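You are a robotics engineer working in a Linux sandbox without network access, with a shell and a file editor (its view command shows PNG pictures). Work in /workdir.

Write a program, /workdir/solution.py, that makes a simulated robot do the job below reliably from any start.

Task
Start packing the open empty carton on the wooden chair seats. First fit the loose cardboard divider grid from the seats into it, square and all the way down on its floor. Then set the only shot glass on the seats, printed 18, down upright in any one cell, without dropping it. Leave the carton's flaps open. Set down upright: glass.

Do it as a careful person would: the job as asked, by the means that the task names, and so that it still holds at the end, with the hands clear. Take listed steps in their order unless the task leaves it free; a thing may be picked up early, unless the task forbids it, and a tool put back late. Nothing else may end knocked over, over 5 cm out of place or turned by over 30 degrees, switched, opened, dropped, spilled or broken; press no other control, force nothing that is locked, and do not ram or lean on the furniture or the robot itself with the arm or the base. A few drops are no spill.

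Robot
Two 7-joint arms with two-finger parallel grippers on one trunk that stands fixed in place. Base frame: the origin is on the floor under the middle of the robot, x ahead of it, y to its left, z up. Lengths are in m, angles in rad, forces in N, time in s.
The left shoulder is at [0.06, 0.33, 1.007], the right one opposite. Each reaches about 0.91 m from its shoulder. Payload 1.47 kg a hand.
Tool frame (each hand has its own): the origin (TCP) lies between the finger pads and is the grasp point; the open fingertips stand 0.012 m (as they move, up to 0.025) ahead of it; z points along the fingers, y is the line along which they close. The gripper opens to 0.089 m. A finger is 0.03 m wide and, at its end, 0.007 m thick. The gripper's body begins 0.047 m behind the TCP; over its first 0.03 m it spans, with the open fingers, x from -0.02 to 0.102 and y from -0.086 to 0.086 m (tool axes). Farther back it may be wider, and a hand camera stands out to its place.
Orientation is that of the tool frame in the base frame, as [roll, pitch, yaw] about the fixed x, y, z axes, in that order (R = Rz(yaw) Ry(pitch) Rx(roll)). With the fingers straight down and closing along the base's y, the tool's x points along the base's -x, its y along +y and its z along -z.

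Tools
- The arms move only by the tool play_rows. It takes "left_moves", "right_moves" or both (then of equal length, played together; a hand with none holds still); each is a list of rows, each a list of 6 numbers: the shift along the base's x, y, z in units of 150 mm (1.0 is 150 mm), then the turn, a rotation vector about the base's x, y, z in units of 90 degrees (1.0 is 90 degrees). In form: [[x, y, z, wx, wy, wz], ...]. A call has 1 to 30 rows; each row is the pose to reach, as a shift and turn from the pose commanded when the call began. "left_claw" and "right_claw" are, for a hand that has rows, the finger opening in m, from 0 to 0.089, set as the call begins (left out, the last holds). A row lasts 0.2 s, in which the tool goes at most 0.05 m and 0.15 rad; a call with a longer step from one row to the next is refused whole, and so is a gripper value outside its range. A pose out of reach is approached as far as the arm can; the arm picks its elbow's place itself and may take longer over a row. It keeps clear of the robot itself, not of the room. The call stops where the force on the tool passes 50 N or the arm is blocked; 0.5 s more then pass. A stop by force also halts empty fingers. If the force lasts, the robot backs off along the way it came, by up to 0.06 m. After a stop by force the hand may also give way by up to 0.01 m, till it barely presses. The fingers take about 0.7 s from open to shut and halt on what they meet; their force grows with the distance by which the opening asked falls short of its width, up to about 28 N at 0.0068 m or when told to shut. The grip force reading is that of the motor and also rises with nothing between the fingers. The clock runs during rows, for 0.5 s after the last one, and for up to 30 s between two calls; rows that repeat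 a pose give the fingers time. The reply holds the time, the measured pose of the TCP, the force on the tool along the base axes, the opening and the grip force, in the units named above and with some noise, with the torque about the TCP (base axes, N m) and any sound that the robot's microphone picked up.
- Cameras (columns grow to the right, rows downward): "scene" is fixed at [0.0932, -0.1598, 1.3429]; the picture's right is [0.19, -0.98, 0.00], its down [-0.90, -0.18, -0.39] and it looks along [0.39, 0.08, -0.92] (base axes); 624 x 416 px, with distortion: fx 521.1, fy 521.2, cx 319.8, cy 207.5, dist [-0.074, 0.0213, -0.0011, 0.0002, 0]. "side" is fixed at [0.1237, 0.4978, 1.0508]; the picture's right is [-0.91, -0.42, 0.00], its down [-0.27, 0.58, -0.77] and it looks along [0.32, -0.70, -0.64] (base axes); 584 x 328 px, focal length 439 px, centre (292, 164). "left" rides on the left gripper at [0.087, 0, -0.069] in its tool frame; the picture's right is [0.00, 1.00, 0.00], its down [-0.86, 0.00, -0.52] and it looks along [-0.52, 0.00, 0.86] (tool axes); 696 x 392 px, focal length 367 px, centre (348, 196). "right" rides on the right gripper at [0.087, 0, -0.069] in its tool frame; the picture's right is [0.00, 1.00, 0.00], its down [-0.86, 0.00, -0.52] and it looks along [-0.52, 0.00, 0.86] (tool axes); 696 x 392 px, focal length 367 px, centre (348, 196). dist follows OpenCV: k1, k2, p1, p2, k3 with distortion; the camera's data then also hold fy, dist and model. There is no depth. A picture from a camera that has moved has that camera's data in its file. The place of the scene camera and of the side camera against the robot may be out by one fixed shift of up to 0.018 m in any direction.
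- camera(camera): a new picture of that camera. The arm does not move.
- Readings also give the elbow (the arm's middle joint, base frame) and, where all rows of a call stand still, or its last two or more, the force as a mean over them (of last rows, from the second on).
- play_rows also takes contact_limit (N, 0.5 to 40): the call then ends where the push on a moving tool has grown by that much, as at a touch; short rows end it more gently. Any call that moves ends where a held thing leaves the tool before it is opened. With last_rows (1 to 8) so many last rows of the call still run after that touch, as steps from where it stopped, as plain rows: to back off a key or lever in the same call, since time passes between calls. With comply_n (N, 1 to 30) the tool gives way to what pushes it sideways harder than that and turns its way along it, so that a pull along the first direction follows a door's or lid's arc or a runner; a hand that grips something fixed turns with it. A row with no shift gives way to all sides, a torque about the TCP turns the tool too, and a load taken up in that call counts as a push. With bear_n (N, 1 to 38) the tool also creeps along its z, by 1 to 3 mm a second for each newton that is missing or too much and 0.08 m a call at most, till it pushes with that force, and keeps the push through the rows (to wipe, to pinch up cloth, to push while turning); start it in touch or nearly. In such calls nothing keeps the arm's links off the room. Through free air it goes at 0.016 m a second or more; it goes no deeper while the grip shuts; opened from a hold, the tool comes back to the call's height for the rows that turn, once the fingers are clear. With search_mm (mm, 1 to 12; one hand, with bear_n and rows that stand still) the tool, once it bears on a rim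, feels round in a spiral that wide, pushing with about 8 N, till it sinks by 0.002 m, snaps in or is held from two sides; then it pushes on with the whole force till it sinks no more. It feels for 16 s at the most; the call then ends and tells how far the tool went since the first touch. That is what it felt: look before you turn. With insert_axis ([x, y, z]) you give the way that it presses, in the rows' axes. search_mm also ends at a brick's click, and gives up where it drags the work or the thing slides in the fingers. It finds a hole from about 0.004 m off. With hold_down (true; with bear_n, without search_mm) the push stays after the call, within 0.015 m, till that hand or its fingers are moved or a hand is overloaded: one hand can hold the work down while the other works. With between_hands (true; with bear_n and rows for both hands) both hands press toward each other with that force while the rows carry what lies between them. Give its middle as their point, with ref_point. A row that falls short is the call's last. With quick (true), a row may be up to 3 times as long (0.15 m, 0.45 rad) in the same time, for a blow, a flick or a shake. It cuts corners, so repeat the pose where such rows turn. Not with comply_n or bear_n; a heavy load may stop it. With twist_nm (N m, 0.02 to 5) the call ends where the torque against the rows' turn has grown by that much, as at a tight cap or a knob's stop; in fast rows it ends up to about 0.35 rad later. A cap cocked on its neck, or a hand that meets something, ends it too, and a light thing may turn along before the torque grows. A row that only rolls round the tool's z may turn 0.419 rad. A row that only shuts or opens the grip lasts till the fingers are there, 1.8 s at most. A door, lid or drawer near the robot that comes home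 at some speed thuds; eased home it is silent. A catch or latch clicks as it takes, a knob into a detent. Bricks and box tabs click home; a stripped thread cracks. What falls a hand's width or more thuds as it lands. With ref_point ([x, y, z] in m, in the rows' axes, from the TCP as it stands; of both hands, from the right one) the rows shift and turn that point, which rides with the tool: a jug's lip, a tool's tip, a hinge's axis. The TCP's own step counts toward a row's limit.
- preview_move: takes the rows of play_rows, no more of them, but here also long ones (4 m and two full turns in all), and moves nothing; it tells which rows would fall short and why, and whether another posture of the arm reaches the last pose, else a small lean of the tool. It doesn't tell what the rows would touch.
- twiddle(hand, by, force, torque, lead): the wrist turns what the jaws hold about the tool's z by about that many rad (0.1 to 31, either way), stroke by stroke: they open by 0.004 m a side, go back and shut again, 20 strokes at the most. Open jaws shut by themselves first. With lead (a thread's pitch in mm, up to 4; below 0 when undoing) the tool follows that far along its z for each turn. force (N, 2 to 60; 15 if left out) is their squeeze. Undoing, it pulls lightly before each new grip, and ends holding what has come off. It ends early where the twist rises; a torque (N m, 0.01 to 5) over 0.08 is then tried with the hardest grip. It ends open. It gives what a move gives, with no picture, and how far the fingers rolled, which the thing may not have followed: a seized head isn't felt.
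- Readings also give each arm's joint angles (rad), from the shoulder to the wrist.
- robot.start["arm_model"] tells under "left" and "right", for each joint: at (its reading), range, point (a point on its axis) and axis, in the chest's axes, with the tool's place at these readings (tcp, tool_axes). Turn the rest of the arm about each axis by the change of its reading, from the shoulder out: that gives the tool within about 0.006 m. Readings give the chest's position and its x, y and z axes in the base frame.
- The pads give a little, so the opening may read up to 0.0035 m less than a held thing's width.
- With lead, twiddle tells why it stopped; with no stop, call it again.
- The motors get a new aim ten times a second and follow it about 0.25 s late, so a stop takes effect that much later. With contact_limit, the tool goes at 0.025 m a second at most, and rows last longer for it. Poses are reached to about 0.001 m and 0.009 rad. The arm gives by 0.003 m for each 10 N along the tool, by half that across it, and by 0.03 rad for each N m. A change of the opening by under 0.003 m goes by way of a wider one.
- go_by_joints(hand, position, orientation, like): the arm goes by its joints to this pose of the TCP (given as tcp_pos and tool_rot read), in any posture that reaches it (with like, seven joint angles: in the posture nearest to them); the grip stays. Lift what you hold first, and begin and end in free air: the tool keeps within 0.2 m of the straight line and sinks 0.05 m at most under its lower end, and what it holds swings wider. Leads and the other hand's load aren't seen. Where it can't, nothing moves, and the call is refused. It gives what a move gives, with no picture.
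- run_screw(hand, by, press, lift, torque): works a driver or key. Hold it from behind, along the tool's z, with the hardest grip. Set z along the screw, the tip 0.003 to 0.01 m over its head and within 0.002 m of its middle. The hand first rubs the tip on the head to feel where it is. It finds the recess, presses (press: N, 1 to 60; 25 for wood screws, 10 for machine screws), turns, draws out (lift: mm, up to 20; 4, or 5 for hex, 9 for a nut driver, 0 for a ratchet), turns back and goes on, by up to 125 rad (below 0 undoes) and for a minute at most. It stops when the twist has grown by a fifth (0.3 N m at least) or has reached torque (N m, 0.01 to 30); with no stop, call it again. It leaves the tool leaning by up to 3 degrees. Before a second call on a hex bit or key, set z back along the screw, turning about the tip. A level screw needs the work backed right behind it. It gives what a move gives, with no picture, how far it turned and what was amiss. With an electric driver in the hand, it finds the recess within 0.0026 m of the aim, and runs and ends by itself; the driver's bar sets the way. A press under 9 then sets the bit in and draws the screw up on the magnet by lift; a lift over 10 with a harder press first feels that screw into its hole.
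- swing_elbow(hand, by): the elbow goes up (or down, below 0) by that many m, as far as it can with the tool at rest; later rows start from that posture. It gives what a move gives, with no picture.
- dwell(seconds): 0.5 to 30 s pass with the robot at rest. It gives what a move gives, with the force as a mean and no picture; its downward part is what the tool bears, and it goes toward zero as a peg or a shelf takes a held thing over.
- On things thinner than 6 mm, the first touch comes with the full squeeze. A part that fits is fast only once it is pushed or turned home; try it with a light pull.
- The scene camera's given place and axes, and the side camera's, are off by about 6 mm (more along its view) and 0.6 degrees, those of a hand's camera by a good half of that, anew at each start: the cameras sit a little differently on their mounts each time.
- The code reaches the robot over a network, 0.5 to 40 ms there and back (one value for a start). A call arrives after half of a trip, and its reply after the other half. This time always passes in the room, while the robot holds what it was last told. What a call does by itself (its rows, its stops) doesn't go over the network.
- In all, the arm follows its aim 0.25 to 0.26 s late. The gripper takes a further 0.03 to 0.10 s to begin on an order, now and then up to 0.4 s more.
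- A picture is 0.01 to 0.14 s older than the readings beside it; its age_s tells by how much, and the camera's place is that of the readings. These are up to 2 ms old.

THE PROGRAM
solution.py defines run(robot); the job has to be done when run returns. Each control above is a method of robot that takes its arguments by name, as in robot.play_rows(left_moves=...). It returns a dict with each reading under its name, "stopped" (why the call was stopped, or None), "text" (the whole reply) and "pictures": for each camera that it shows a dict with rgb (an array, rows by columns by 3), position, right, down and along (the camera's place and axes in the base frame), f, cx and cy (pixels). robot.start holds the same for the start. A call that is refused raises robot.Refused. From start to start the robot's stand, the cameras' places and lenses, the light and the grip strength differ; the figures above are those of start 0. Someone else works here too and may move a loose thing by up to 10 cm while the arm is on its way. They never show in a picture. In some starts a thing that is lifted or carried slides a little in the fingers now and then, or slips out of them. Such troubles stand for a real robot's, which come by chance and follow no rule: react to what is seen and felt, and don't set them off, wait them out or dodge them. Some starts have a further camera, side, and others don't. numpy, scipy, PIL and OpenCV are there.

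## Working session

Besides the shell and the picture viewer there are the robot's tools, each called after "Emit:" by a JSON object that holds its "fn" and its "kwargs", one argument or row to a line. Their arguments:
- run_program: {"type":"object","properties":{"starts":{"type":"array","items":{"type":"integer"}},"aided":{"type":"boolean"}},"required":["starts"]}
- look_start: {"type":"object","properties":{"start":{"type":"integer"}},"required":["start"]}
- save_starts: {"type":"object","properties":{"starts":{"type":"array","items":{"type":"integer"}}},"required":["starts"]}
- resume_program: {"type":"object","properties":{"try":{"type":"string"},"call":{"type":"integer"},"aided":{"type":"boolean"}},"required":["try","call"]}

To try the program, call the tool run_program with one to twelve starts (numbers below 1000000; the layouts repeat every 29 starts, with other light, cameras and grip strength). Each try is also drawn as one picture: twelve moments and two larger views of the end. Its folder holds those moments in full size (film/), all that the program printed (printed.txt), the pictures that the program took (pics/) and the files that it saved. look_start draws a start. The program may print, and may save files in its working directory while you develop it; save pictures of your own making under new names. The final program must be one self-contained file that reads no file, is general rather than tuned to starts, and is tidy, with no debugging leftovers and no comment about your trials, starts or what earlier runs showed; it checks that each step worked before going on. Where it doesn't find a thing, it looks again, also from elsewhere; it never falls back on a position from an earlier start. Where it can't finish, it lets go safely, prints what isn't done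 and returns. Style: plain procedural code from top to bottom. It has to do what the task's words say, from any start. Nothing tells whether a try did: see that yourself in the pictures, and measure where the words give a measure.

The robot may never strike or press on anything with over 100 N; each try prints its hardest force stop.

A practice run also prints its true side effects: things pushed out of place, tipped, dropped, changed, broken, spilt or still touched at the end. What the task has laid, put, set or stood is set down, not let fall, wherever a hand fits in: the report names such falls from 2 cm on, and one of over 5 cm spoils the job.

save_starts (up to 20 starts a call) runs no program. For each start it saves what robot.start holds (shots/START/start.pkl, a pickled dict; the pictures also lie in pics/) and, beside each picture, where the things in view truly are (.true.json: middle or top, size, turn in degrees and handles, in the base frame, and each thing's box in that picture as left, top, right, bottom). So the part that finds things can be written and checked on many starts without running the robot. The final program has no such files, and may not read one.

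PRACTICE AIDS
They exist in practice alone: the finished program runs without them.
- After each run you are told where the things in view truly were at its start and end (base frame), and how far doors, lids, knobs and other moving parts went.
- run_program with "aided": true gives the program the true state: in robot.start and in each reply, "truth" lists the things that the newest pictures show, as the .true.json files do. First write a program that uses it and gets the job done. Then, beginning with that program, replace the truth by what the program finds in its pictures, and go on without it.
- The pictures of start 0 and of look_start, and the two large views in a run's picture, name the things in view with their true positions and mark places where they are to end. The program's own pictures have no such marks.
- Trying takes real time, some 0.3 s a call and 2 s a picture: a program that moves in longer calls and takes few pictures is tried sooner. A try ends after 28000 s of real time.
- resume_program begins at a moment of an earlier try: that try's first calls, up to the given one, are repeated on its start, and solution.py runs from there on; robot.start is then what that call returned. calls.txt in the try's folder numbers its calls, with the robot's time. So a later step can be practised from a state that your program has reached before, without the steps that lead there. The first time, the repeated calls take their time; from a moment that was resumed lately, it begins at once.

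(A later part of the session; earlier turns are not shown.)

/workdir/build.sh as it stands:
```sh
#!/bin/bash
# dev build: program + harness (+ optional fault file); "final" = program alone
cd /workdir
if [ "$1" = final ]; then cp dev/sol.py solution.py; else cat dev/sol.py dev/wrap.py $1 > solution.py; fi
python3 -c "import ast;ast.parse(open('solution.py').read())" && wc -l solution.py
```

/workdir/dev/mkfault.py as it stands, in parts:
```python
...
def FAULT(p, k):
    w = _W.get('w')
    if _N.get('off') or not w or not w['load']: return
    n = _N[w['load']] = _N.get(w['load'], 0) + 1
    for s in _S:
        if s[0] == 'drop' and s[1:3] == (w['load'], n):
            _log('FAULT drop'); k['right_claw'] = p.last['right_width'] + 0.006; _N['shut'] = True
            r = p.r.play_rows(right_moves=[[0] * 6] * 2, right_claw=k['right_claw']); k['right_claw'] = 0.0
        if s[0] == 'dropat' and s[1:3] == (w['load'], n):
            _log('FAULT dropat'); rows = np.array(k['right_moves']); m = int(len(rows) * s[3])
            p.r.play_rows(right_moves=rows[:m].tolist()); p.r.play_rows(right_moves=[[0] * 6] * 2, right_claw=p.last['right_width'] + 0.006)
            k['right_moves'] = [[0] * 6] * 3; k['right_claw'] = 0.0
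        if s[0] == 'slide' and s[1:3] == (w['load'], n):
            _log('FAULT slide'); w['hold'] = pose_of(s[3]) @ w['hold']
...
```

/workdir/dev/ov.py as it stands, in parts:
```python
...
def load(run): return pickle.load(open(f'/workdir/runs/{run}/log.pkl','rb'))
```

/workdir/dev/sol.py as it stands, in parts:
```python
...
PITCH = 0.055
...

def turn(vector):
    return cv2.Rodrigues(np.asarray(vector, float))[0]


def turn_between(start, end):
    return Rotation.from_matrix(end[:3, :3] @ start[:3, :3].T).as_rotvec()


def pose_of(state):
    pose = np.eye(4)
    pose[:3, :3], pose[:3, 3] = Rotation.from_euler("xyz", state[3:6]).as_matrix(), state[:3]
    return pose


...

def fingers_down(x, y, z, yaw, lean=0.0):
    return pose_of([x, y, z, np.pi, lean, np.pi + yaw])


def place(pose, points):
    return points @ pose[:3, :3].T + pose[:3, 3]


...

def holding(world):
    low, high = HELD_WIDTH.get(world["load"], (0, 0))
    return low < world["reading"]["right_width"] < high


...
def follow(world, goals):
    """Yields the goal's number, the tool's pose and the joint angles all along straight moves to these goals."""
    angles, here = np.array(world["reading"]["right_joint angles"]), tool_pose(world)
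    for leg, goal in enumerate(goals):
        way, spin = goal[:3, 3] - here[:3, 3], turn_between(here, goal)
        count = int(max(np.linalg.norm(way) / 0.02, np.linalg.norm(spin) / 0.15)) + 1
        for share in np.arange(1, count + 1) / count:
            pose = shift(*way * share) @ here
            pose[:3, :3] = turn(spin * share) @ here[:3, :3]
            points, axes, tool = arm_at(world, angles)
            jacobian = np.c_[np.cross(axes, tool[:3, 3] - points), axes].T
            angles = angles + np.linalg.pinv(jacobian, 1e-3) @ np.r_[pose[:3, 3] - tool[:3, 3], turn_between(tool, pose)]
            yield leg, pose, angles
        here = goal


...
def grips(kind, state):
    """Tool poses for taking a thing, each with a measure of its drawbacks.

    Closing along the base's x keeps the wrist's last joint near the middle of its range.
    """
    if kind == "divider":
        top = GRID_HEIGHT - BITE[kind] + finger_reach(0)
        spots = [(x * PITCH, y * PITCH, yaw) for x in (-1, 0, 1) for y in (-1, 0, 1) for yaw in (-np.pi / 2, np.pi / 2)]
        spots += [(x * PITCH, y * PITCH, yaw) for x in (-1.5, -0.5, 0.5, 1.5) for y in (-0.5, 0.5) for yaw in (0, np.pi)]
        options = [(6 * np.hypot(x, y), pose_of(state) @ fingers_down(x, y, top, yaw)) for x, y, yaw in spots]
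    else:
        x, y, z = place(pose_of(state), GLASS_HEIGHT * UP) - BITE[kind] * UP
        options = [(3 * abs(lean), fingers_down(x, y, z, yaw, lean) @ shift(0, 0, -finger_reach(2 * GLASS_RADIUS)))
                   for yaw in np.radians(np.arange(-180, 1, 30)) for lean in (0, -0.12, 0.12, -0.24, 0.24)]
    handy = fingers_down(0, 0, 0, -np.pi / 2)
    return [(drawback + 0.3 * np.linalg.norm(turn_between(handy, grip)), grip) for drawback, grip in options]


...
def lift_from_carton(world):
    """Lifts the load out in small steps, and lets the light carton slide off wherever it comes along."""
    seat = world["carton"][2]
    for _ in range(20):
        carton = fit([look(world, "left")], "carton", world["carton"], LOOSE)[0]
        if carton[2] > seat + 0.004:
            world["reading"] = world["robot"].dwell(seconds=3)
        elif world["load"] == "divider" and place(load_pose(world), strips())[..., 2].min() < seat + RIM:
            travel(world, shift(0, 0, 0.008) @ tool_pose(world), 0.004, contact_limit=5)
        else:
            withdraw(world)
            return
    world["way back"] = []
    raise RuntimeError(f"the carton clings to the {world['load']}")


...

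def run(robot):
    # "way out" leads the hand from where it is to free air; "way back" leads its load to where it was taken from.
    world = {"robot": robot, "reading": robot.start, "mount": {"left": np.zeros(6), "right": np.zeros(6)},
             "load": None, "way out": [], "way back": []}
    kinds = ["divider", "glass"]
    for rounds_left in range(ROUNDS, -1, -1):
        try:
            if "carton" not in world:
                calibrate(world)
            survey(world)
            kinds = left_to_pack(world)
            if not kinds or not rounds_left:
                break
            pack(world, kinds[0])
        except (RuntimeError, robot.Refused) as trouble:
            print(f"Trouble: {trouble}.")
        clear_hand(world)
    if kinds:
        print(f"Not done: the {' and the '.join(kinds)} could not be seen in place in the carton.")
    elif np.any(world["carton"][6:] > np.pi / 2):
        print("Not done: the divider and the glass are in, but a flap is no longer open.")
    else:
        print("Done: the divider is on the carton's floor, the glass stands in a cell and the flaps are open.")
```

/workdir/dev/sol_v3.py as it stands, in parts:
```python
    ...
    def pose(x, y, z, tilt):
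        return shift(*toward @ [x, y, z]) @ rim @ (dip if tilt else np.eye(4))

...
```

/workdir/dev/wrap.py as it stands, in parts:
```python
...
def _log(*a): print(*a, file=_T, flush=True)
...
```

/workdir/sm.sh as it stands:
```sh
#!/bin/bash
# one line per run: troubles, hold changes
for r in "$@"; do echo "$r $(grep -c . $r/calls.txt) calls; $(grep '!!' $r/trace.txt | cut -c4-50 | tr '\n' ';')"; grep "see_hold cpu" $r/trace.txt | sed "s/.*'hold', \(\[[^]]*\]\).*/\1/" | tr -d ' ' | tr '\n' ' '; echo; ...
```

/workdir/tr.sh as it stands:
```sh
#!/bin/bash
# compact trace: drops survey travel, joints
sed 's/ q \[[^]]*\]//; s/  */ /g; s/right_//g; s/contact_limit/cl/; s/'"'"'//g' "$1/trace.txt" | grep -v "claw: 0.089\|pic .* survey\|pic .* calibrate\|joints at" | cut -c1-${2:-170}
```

```bash
cd /workdir; python3 - <<'E'
s=open('dev/sol.py').read()
def rep(a,b,n=1):
    global s
    assert s.count(a)==n,(a,s.count(a))
    s=s.replace(a,b)
rep('''            angles = angles + np.linalg.pinv(jacobian, 1e-3) @ np.r_[pose[:3, 3] - tool[:3, 3], turn_between(tool, pose)]
''','''            miss = np.r_[pose[:3, 3] - tool[:3, 3], turn_between(tool, pose)]
            angles = angles + np.linalg.pinv(jacobian, 1e-3) @ miss
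''')
rep('''        spots = [(x * PITCH, y * PITCH, yaw) for x in (-1, 0, 1) for y in (-1, 0, 1) for yaw in (-np.pi / 2, np.pi / 2)]
        spots += [(x * PITCH, y * PITCH, yaw) for x in (-1.5, -0.5, 0.5, 1.5) for y in (-0.5, 0.5) for yaw in (0, np.pi)]
        options = [(6 * np.hypot(x, y), pose_of(state) @ fingers_down(x, y, top, yaw)) for x, y, yaw in spots]
''','''        # The middle of each cell's wall, counted in cells from the grid's middle.
        spots = [(x, y, yaw) for x in (-1, 0, 1) for y in (-1, 0, 1) for yaw in (-np.pi / 2, np.pi / 2)]
        spots += [(x, y, yaw) for x in (-1.5, -0.5, 0.5, 1.5) for y in (-0.5, 0.5) for yaw in (0, np.pi)]
        options = [(np.hypot(x, y) / 3, pose_of(state) @ fingers_down(x * PITCH, y * PITCH, top, yaw))
                   for x, y, yaw in spots]
''')
rep('def turn(vector):\n','def turn(vector):\n    """The matrix of a rotation vector."""\n')
rep('def turn_between(start, end):\n','def turn_between(start, end):\n    """The rotation vector, in base axes, from one pose to another."""\n')
rep('def fingers_down(x, y, z, yaw, lean=0.0):\n','def fingers_down(x, y, z, yaw, lean=0.0):\n    """A tool pose; at a yaw of 0 the fingers close along y and the camera is on the robot\'s side."""\n')
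rep('def place(pose, points):\n','def place(pose, points):\n    """Points that are given in the axes of pose, in base axes."""\n')
rep('def holding(world):\n','def holding(world):\n    """Whether the right fingers stand at the width of their load."""\n')
rep('def run(robot):\n','def run(robot):\n    """Surveys the seats and packs the next thing, round after round, until a survey shows both in place."""\n')
open('dev/sol.py','w').write(s)
m=open('dev/mkfault.py').read()
m=m.replace("        if s[0] == 'slide'","        if s[0] == 'carton' and s[1:3] == (w['load'], n):\n            _log('FAULT carton'); w['carton'] = w['carton'] + np.r_[s[3][0], s[3][1], 0, 0, 0, s[3][2], 0, 0, 0, 0]\n        if s[0] == 'slide'")
open('dev/mkfault.py','w').write(m)
E
awk 'length>120{print FNR": "length}' dev/sol.py
python3 dev/mkfault.py "{33:[('dropat','divider',4,.85)],37:[('drop','divider',5)],34:[('drop','divider',4)],38:[('carton','divider',3,(-.05,-.06,.25)),('carton','glass',3,(.04,.07,-.2))],39:[('drop','divider',7),('drop','glass',1)]}"; ./build.sh dev/fault.py
```

```text
1057 solution.py
```

Emit:
{"fn": "run_program", "kwargs": {
  "starts": [33,37,38,39],
  "aided": true
}}

```text
start 33: the program ran to its end; ended at 322 s after 154 calls; force stops 0; side effects: none; picture: runs/017_start33/film.png
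truly, at the start (base frame, m): divider middle [0.5, -0.24, 0.41], turned 180.0 degrees; carton A top [0.5, 0.02, 0.385], turned 180.0 degrees; glass middle [0.42, -0.42, 0.413], turned 180.0 degrees; ring light head middle [0.602, -0.435, 0.813], turned to 0.0 degrees (shut -55.0, open 8.0); ring light middle [0.628, -0.409, 0.556], turned 180.0 degrees; ring light power button middle [0.584, -0.422, 0.406], slid to -0.0 (shut 0.0, open 0.002); carton a near dust flap middle [0.382, 0.02, 0.468], turned to 112.0 degrees (shut 0.0, open 125.0); carton a wide flap middle [0.5, -0.111, 0.469], turned to 160.4 degrees (shut 0.0, open 170.0); right wooden chair middle [0.61, -0.339, 0.495], turned 178.0 degrees; carton a narrow flap middle [0.5, 0.134, 0.463], turned to 160.0 degrees (shut 0.0, open 170.0); carton a far dust flap middle [0.618, 0.02, 0.468], turned to 112.0 degrees (shut 0.0, open 125.0); carton middle [0.5, 0.02, 0.416], turned 180.0 degrees; small flat carton middle [0.491, -0.722, 0.71], turned 178.0 degrees; small flat carton middle [0.492, -0.721, 0.719], turned 179.0 degrees; small flat carton middle [0.493, -0.723, 0.715], turned 179.0 degrees; small flat carton middle [0.493, -0.723, 0.724], turned 178.0 degrees
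truly, at the end (base frame, m): divider middle [0.505, 0.03, 0.413], turned 180.0 degrees; carton A top [0.506, 0.03, 0.385], turned -180.0 degrees; glass middle [0.478, 0.031, 0.416], turned 180.0 degrees; carton a wide flap middle [0.506, -0.101, 0.468], turned to 161.7 degrees (shut 0.0, open 170.0); carton a near dust flap middle [0.387, 0.03, 0.468], turned to 112.1 degrees (shut 0.0, open 125.0); glass middle [0.595, 0.55, 0.781], turned -85.0 degrees; ring light head middle [0.602, -0.435, 0.813], turned to 0.1 degrees (shut -55.0, open 8.0); carton middle [0.506, 0.03, 0.416], turned -180.0 degrees; right wooden chair middle [0.61, -0.339, 0.495], turned 178.0 degrees; ring light power button middle [0.584, -0.422, 0.406], slid to -0.0 (shut 0.0, open 0.002); ring light middle [0.628, -0.409, 0.556], turned 180.0 degrees; carton a far dust flap middle [0.624, 0.03, 0.468], turned to 112.1 degrees (shut 0.0, open 125.0)
truly, parts that move: ring light head turns from -55 (shut) to 8 (open) degrees: 0 at the start, 0 to 0.1 on the way, 0.1 at the end; ring light power button slides from 0 (shut) to 2 (open) mm: -0 at the start, -0 to -0 on the way, -0 at the end; carton a near dust flap turns from 0 (shut) to 125 (open) degrees: 112 at the start, 112 to 112.1 on the way, 112.1 at the end; carton a wide flap turns from 0 (shut) to 170 (open) degrees: 160.4 at the start, 160.4 to 161.9 on the way, 161.7 at the end; carton a narrow flap turns from 0 (shut) to 170 (open) degrees: 160 at the start, 160 to 162.2 on the way, 162.2 at the end; carton a far dust flap turns from 0 (shut) to 125 (open) degrees: 112 at the start, 112 to 112.1 on the way, 112.1 at the end; second cabinet door turns from 0 (shut) to 92 (open) degrees: 89.8 at the start, 89.8 to 89.8 on the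 way, 89.8 at the end; bottom cabinet door turns from 0 (shut) to 92 (open) degrees: -0 at the start, -0 to -0 on the way, -0 at the end
Trouble: the divider has slipped out of the fingers.
Done: the divider is on the carton's floor, the glass stands in a cell and the flaps are open.

start 37: the program ran to its end; ended at 218 s after 108 calls; force stops 0; side effects: none; picture: runs/017_start37/film.png
truly, at the start (base frame, m): divider middle [0.5, -0.19, 0.41], turned -180.0 degrees; carton A top [0.5, 0.07, 0.385], turned -180.0 degrees; glass middle [0.42, -0.37, 0.413], turned -180.0 degrees; carton a narrow flap middle [0.5, 0.184, 0.463], turned to 160.0 degrees (shut 0.0, open 170.0); carton a near dust flap middle [0.382, 0.07, 0.468], turned to 112.0 degrees (shut 0.0, open 125.0); carton a far dust flap middle [0.618, 0.07, 0.468], turned to 112.0 degrees (shut 0.0, open 125.0); carton a wide flap middle [0.5, -0.061, 0.469], turned to 160.4 degrees (shut 0.0, open 170.0); carton middle [0.5, 0.07, 0.416], turned -180.0 degrees; left wooden chair middle [0.628, 0.134, 0.495], turned 178.0 degrees; ring light head middle [0.602, -0.385, 0.813], turned to 0.0 degrees (shut -55.0, open 8.0); ring light power button middle [0.584, -0.372, 0.406], slid to -0.0 (shut 0.0, open 0.002); ring light middle [0.628, -0.358, 0.556], turned 180.0 degrees; right wooden chair middle [0.61, -0.289, 0.495], turned 178.0 degrees; smallest bag pack middle [0.683, 0.275, 0.438]; short bag pack middle [0.67, 0.27, 0.422], turned -94.0 degrees; medium bag pack middle [0.66, 0.267, 0.406], turned -88.0 degrees
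truly, at the end (base frame, m): divider middle [0.5, 0.071, 0.413], turned -180.0 degrees; carton A top [0.5, 0.07, 0.385], turned 180.0 degrees; glass middle [0.473, 0.073, 0.416], turned -162.0 degrees; carton a wide flap middle [0.5, -0.061, 0.469], turned to 160.5 degrees (shut 0.0, open 170.0); ring light head middle [0.602, -0.385, 0.813], turned to 0.0 degrees (shut -55.0, open 8.0); carton a near dust flap middle [0.382, 0.07, 0.468], turned to 112.0 degrees (shut 0.0, open 125.0); glass middle [0.595, 0.6, 0.781], turned -85.0 degrees; ring light middle [0.628, -0.358, 0.556], turned 180.0 degrees; ring light power button middle [0.584, -0.372, 0.406], slid to -0.0 (shut 0.0, open 0.002); right wooden chair middle [0.61, -0.289, 0.495], turned 178.0 degrees; carton middle [0.5, 0.07, 0.416], turned 180.0 degrees; carton a narrow flap middle [0.5, 0.185, 0.463], turned to 160.0 degrees (shut 0.0, open 170.0)
truly, parts that move: carton a narrow flap turns from 0 (shut) to 170 (open) degrees: 160 at the start, 160 to 160 on the way, 160 at the end; carton a near dust flap turns from 0 (shut) to 125 (open) degrees: 112 at the start, 112 to 112 on the way, 112 at the end; carton a far dust flap turns from 0 (shut) to 125 (open) degrees: 112 at the start, 112 to 112 on the way, 112 at the end; carton a wide flap turns from 0 (shut) to 170 (open) degrees: 160.4 at the start, 160.4 to 160.5 on the way, 160.5 at the end; ring light head turns from -55 (shut) to 8 (open) degrees: 0 at the start, 0 to 0 on the way, 0 at the end; ring light power button slides from 0 (shut) to 2 (open) mm: -0 at the start, -0 to -0 on the way, -0 at the end; second cabinet door turns from 0 (shut) to 92 (open) degrees: 89.8 at the start, 89.8 to 89.8 on the way, 89.8 at the end; bottom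 cabinet door turns from 0 (shut) to 92 (open) degrees: -0 at the start, -0 to -0 on the way, -0 at the end
Trouble: the divider has slipped out of the fingers.
Trouble: the glass is no longer where it was.
Done: the divider is on the carton's floor, the glass stands in a cell and the flaps are open.

start 38: the program ran to its end; ended at 249 s after 118 calls; force stops 0; side effects: none; picture: runs/017_start38/film.png
truly, at the start (base frame, m): divider middle [0.45, -0.19, 0.41], turned 180.0 degrees; carton A top [0.45, 0.07, 0.385], turned 180.0 degrees; glass middle [0.37, -0.37, 0.413], turned 180.0 degrees; carton a far dust flap middle [0.568, 0.07, 0.468], turned to 112.0 degrees (shut 0.0, open 125.0); ring light head middle [0.552, -0.385, 0.813], turned to 0.0 degrees (shut -55.0, open 8.0); left wooden chair middle [0.578, 0.134, 0.495], turned 178.0 degrees; ring light middle [0.578, -0.358, 0.556], turned 180.0 degrees; carton a narrow flap middle [0.45, 0.184, 0.463], turned to 160.0 degrees (shut 0.0, open 170.0); ring light power button middle [0.534, -0.372, 0.406], slid to -0.0 (shut 0.0, open 0.002); carton a wide flap middle [0.45, -0.061, 0.469], turned to 160.4 degrees (shut 0.0, open 170.0); right wooden chair middle [0.56, -0.289, 0.495], turned 178.0 degrees; carton middle [0.45, 0.07, 0.416], turned 180.0 degrees; carton a near dust flap middle [0.332, 0.07, 0.468], turned to 112.0 degrees (shut 0.0, open 125.0); smallest bag pack middle [0.633, 0.275, 0.438]; short bag pack middle [0.62, 0.27, 0.422], turned -94.0 degrees; medium bag pack middle [0.61, 0.267, 0.406], turned -88.0 degrees
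truly, at the end (base frame, m): divider middle [0.454, 0.075, 0.413], turned -180.0 degrees; carton A top [0.454, 0.075, 0.385], turned -180.0 degrees; glass middle [0.426, 0.074, 0.416], turned 180.0 degrees; ring light head middle [0.552, -0.385, 0.813], turned to 0.0 degrees (shut -55.0, open 8.0); carton a wide flap middle [0.454, -0.056, 0.469], turned to 160.5 degrees (shut 0.0, open 170.0); glass middle [0.545, 0.6, 0.781], turned -85.0 degrees; carton a near dust flap middle [0.336, 0.075, 0.468], turned to 112.0 degrees (shut 0.0, open 125.0); ring light middle [0.578, -0.358, 0.556], turned 180.0 degrees; right wooden chair middle [0.56, -0.289, 0.495], turned 178.0 degrees; ring light power button middle [0.534, -0.372, 0.406], slid to -0.0 (shut 0.0, open 0.002); glass middle [0.615, 0.6, 0.781], turned -73.0 degrees; carton middle [0.454, 0.075, 0.416], turned -180.0 degrees; carton a narrow flap middle [0.454, 0.189, 0.463], turned to 160.0 degrees (shut 0.0, open 170.0); carton a far dust flap middle [0.572, 0.075, 0.468], turned to 112.0 degrees (shut 0.0, open 125.0)
truly, parts that move: carton a far dust flap turns from 0 (shut) to 125 (open) degrees: 112 at the start, 112 to 112 on the way, 112 at the end; ring light head turns from -55 (shut) to 8 (open) degrees: 0 at the start, 0 to 0 on the way, 0 at the end; carton a narrow flap turns from 0 (shut) to 170 (open) degrees: 160 at the start, 160 to 160 on the way, 160 at the end; ring light power button slides from 0 (shut) to 2 (open) mm: -0 at the start, -0 to -0 on the way, -0 at the end; carton a wide flap turns from 0 (shut) to 170 (open) degrees: 160.4 at the start, 160.4 to 160.5 on the way, 160.5 at the end; carton a near dust flap turns from 0 (shut) to 125 (open) degrees: 112 at the start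, 112 to 112 on the way, 112 at the end; second cabinet door turns from 0 (shut) to 92 (open) degrees: 89.8 at the start, 89.8 to 89.8 on the way, 89.8 at the end; bottom cabinet door turns from 0 (shut) to 92 (open) degrees: -0 at the start, -0 to -0 on the way, -0 at the end
Trouble: the divider is no longer where it was.
Done: the divider is on the carton's floor, the glass stands in a cell and the flaps are open.

start 39: the program ran to its end; ended at 294 s after 155 calls; force stops 0; side effects: none; picture: runs/017_start39/film.png
truly, at the start (base frame, m): divider middle [0.5, -0.24, 0.41], turned -180.0 degrees; carton A top [0.5, 0.02, 0.385], turned -180.0 degrees; glass middle [0.42, -0.42, 0.413], turned -180.0 degrees; ring light head middle [0.602, -0.435, 0.813], turned to 0.0 degrees (shut -55.0, open 8.0); carton a near dust flap middle [0.382, 0.02, 0.468], turned to 112.0 degrees (shut 0.0, open 125.0); carton a wide flap middle [0.5, -0.111, 0.469], turned to 160.4 degrees (shut 0.0, open 170.0); carton a narrow flap middle [0.5, 0.134, 0.463], turned to 160.0 degrees (shut 0.0, open 170.0); carton a far dust flap middle [0.618, 0.02, 0.468], turned to 112.0 degrees (shut 0.0, open 125.0); thick white card pack middle [0.482, -0.721, 0.77], turned 178.0 degrees; small flat carton middle [0.494, -0.721, 0.739], turned 179.0 degrees; small flat carton middle [0.493, -0.721, 0.719], turned 179.0 degrees; small flat carton middle [0.492, -0.721, 0.744], turned 179.0 degrees; small flat carton middle [0.492, -0.721, 0.754], turned 178.0 degrees; small flat carton middle [0.494, -0.722, 0.734], turned 178.0 degrees; small flat carton middle [0.492, -0.721, 0.71], turned 178.0 degrees; small flat carton middle [0.493, -0.723, 0.724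], turned 178.0 degrees
truly, at the end (base frame, m): divider middle [0.506, 0.026, 0.413], turned -179.0 degrees; carton A top [0.507, 0.027, 0.385], turned -179.0 degrees; glass middle [0.478, 0.027, 0.416], turned 180.0 degrees; carton a wide flap middle [0.508, -0.104, 0.467], turned to 162.5 degrees (shut 0.0, open 170.0); carton a near dust flap middle [0.388, 0.026, 0.468], turned to 112.1 degrees (shut 0.0, open 125.0); glass middle [0.595, 0.55, 0.781], turned -85.0 degrees; ring light head middle [0.602, -0.435, 0.813], turned to 0.1 degrees (shut -55.0, open 8.0); carton middle [0.507, 0.027, 0.416], turned -179.0 degrees; right wooden chair middle [0.61, -0.339, 0.495], turned 178.0 degrees; ring light power button middle [0.584, -0.422, 0.406], slid to -0.0 (shut 0.0, open 0.002); ring light middle [0.628, -0.408, 0.556], turned 180.0 degrees; carton a far dust flap middle [0.625, 0.029, 0.468], turned to 112.6 degrees (shut 0.0, open 125.0)
truly, parts that move: ring light head turns from -55 (shut) to 8 (open) degrees: 0 at the start, 0 to 0.1 on the way, 0.1 at the end; carton a near dust flap turns from 0 (shut) to 125 (open) degrees: 112 at the start, 112 to 112.1 on the way, 112.1 at the end; carton a wide flap turns from 0 (shut) to 170 (open) degrees: 160.4 at the start, 160.4 to 162.5 on the way, 162.5 at the end; carton a narrow flap turns from 0 (shut) to 170 (open) degrees: 160 at the start, 160 to 160.9 on the way, 160.9 at the end; carton a far dust flap turns from 0 (shut) to 125 (open) degrees: 112 at the start, 112 to 112.6 on the way, 112.6 at the end; second cabinet door turns from 0 (shut) to 92 (open) degrees: 89.8 at the start, 89.8 to 89.8 on the way, 89.8 at the end; ring light power button slides from 0 (shut) to 2 (open) mm: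 -0 at the start, -0 to -0 on the way, -0 at the end; bottom cabinet door turns from 0 (shut) to 92 (open) degrees: -0 at the start, -0 to -0 on the way, -0 at the end
Trouble: the divider is no longer where it was.
Done: the divider is on the carton's floor, the glass stands in a cell and the flaps are open.
```

```bash
cd /workdir; ./tr.sh runs/017_start38 140 | grep -A9 "FAULT" | grep -v "TRUTH\|pic " | grep "FAULT\|carton" ; echo ====; ./tr.sh runs/017_start39 175 | sed -n '/FAULT/,$p' | grep "FAULT\|>> \(see_hold\|lower\|lift\|press\|watch\)\|dwell\|stopped\|TRUTH carton" | cut -c1-150 | head -44
```

```text
FAULT carton
 fit carton NO [402.8, 7.0, 381.3, 0.0, 0.0, 255.8] [0.23, -32.5]
FAULT carton
 fit carton NO [492.9, 141.1, 381.3, 0.0, 0.0, -184.6] [0.29, -51.0]
====
FAULT drop
t=140.5 {cl: 2.5, claw: 0.0} at [505.4, 28.2, 513.4] F [0.3, 1.3, 1.3] M [-0.07, 0.02, 0.09] w 0.0021 stopped in row 4 (right hand): the force on the 
 TRUTH carton ([0.499, 0.023, 0.416], -180.0, 0)
>> lower_divider cpu 0.2 False
 TRUTH carton ([0.501, 0.022, 0.423], -180.0, 2)
t=145.7 dwell at [505.2, 27.4, 520.1] F [0.8, -0.1, 0.0] M [0.02, -0.02, 0.02] w 0.0021 
 TRUTH carton ([0.502, 0.022, 0.422], -179.0, 3)
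t=149.5 dwell at [505.2, 27.4, 520.1] F [0.0, 0.4, -1.0] M [0.08, -0.01, 0.0] w 0.0021 
 TRUTH carton ([0.502, 0.022, 0.422], -180.0, 3)
t=153.2 dwell at [505.2, 27.4, 520.1] F [-0.5, 0.2, -0.6] M [0.07, 0.03, -0.02] w 0.0021 
t=156.9 dwell at [505.1, 27.4, 520.1] F [-0.4, -0.1, -0.7] M [0.01, 0.0, 0.02] w 0.0021 
t=160.6 dwell at [505.1, 27.4, 520.1] F [-0.5, -0.1, -0.8] M [0.01, 0.03, 0.0] w 0.0021 
 TRUTH carton ([0.501, 0.022, 0.421], -180.0, 2)
t=164.3 dwell at [505.1, 27.4, 520.1] F [-0.5, -0.6, -1.1] M [0.05, 0.03, 0.02] w 0.0021 
t=168.0 dwell at [505.1, 27.4, 520.1] F [-0.4, 0.2, -1.5] M [0.05, 0.01, 0.0] w 0.0021 
t=171.7 dwell at [505.1, 27.4, 520.1] F [0.1, -0.3, -1.3] M [0.04, 0.04, 0.01] w 0.0021 
t=175.4 dwell at [505.1, 27.4, 520.1] F [-0.2, 1.3, -0.4] M [0.02, 0.04, 0.0] w 0.0021 
t=179.1 dwell at [505.1, 27.4, 520.1] F [0.5, 0.3, -1.2] M [0.02, 0.04, -0.01] w 0.0021 
t=182.8 dwell at [505.1, 27.4, 520.1] F [-0.1, 0.2, -0.7] M [0.02, 0.02, -0.03] w 0.0021 
t=186.6 dwell at [505.1, 27.4, 520.1] F [-0.6, 0.5, -0.3] M [0.06, 0.0, 0.03] w 0.0021 
 TRUTH carton ([0.503, 0.022, 0.416], -179.0, 0)
>> lift_from_carton cpu 2.6 
>> see_hold cpu 4.2 (hold, [-0.7, -1.0, -73.7, -84.9, 7.5, 1570.7], world, [498.4, 20.8, 500.4, -86.9, 3.9, -8.9])
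>> watch_carton cpu 0.2 (5.3, [502.4, 22.9, 381.6, 0.0, 0.0, 10.1])
>> see_hold cpu 0.4 (hold, [-0.9, -0.1, -73.8, -85.4, 1.6, 1570.3], world, [500.6, 20.1, 480.2, -135.6, 78.1, 7.8])
 TRUTH carton ([0.504, 0.025, 0.416], -179.0, 0)
 TRUTH carton ([0.506, 0.028, 0.416], -179.0, 0)
t=211.1 {cl: 2.5} at [506.0, 19.0, 458.4] F [-0.1, 0.3, -0.5] M [0.07, -0.02, 0.0] w 0.0021 stopped in row 21 (right hand): the force on the tool chan
 TRUTH carton ([0.506, 0.027, 0.416], -179.0, 0)
>> see_hold cpu 0.3 (hold, [-0.8, -0.5, -73.9, -84.3, 1.3, 1570.5], world, [505.4, 26.2, 384.9, 2.7, 0.7, 12.0])
>> press_divider cpu 0.3 True
>> lower_divider cpu 0.7 True
FAULT drop
>> see_hold cpu 1.2 (hold, [1.0, -0.1, -76.5, -7.8, -7.7, 1564.3], world, [418.8, -421.1, 511.4, -7.8, -7.1, -10.3])
>> watch_carton cpu 0.2 (0.1, [505.7, 27.1, 381.6, 0.0, 0.0, 11.7])
>> see_hold cpu 0.0 (hold, [1.0, -0.1, -76.5, -7.8, -7.7, 1564.3], world, [478.7, 27.5, 453.7, -2.8, 3.0, -3.2])
>> see_hold cpu 0.0 (hold, [1.0, -0.1, -76.5, -7.8, -7.7, 1564.3], world, [478.1, 26.9, 415.1, 3.2, 1.0, -4.2])
t=270.0 {cl: 2} at [478.0, 26.5, 464.4] F [-0.3, -0.5, -1.3] M [0.0, -0.01, 0.03] w 0.0503 stopped in row 16 (right hand): the force on the tool chang
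>> see_hold cpu 0.0 (hold, [1.0, -0.1, -76.5, -7.8, -7.7, 1564.3], world, [477.3, 26.3, 387.9, 3.2, 1.0, -4.2])
>> lower_glass cpu 0.7 True
 TRUTH carton ([0.507, 0.027, 0.416], -179.0, 0)
```

View /workdir/runs/017_start37/film.png

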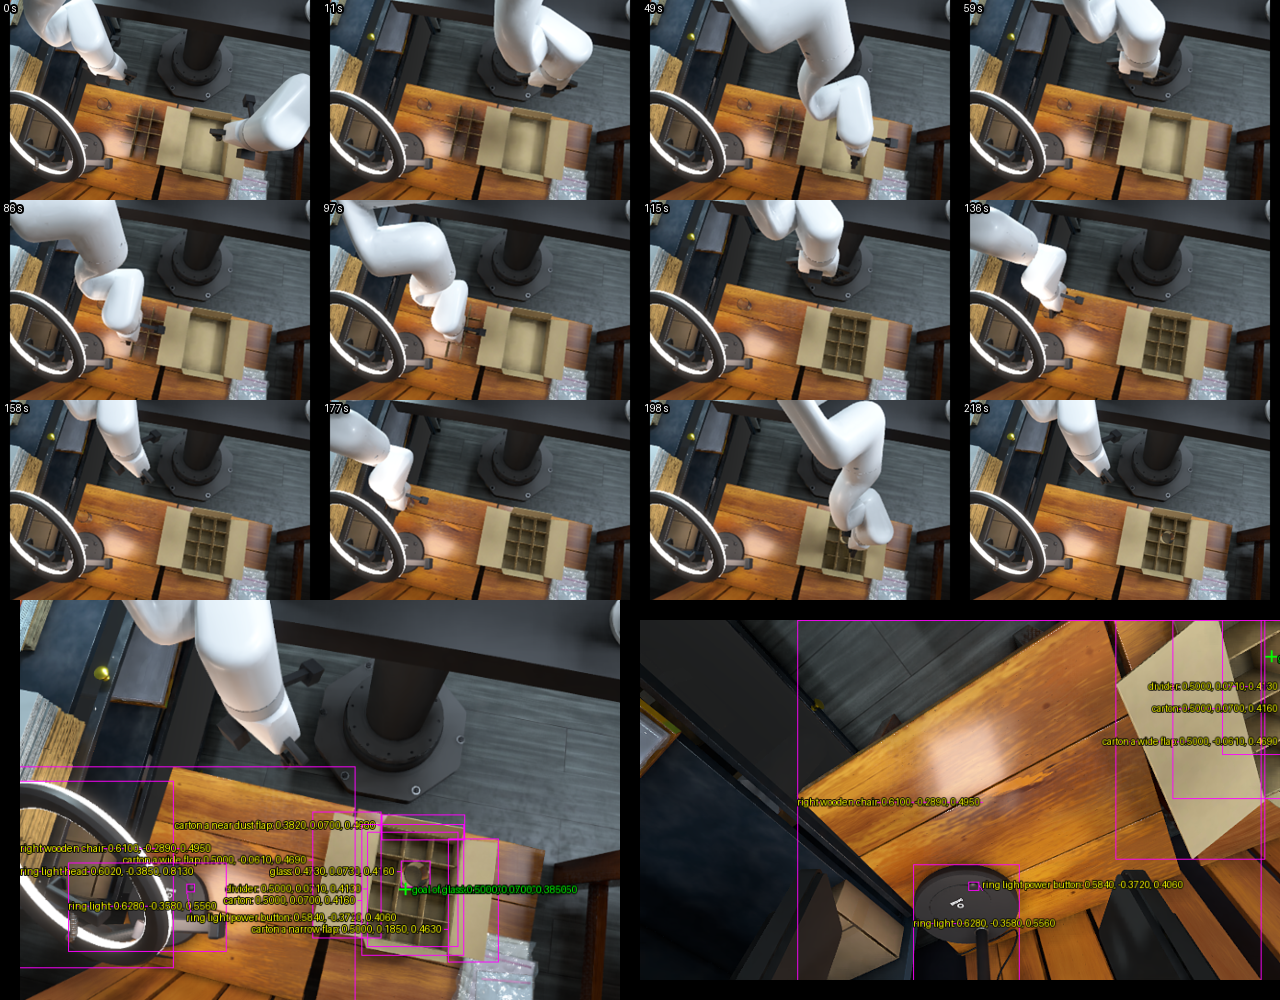

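```bash
cd /workdir; sed -i 's/    for _ in range(20):/    for _ in range(40):/' dev/sol.py; grep -n "range(40)" dev/sol.py; ./build.sh final; cp dev/sol.py dev/sol_v4.py
```

```text
773:    for _ in range(40):
951 solution.py
```

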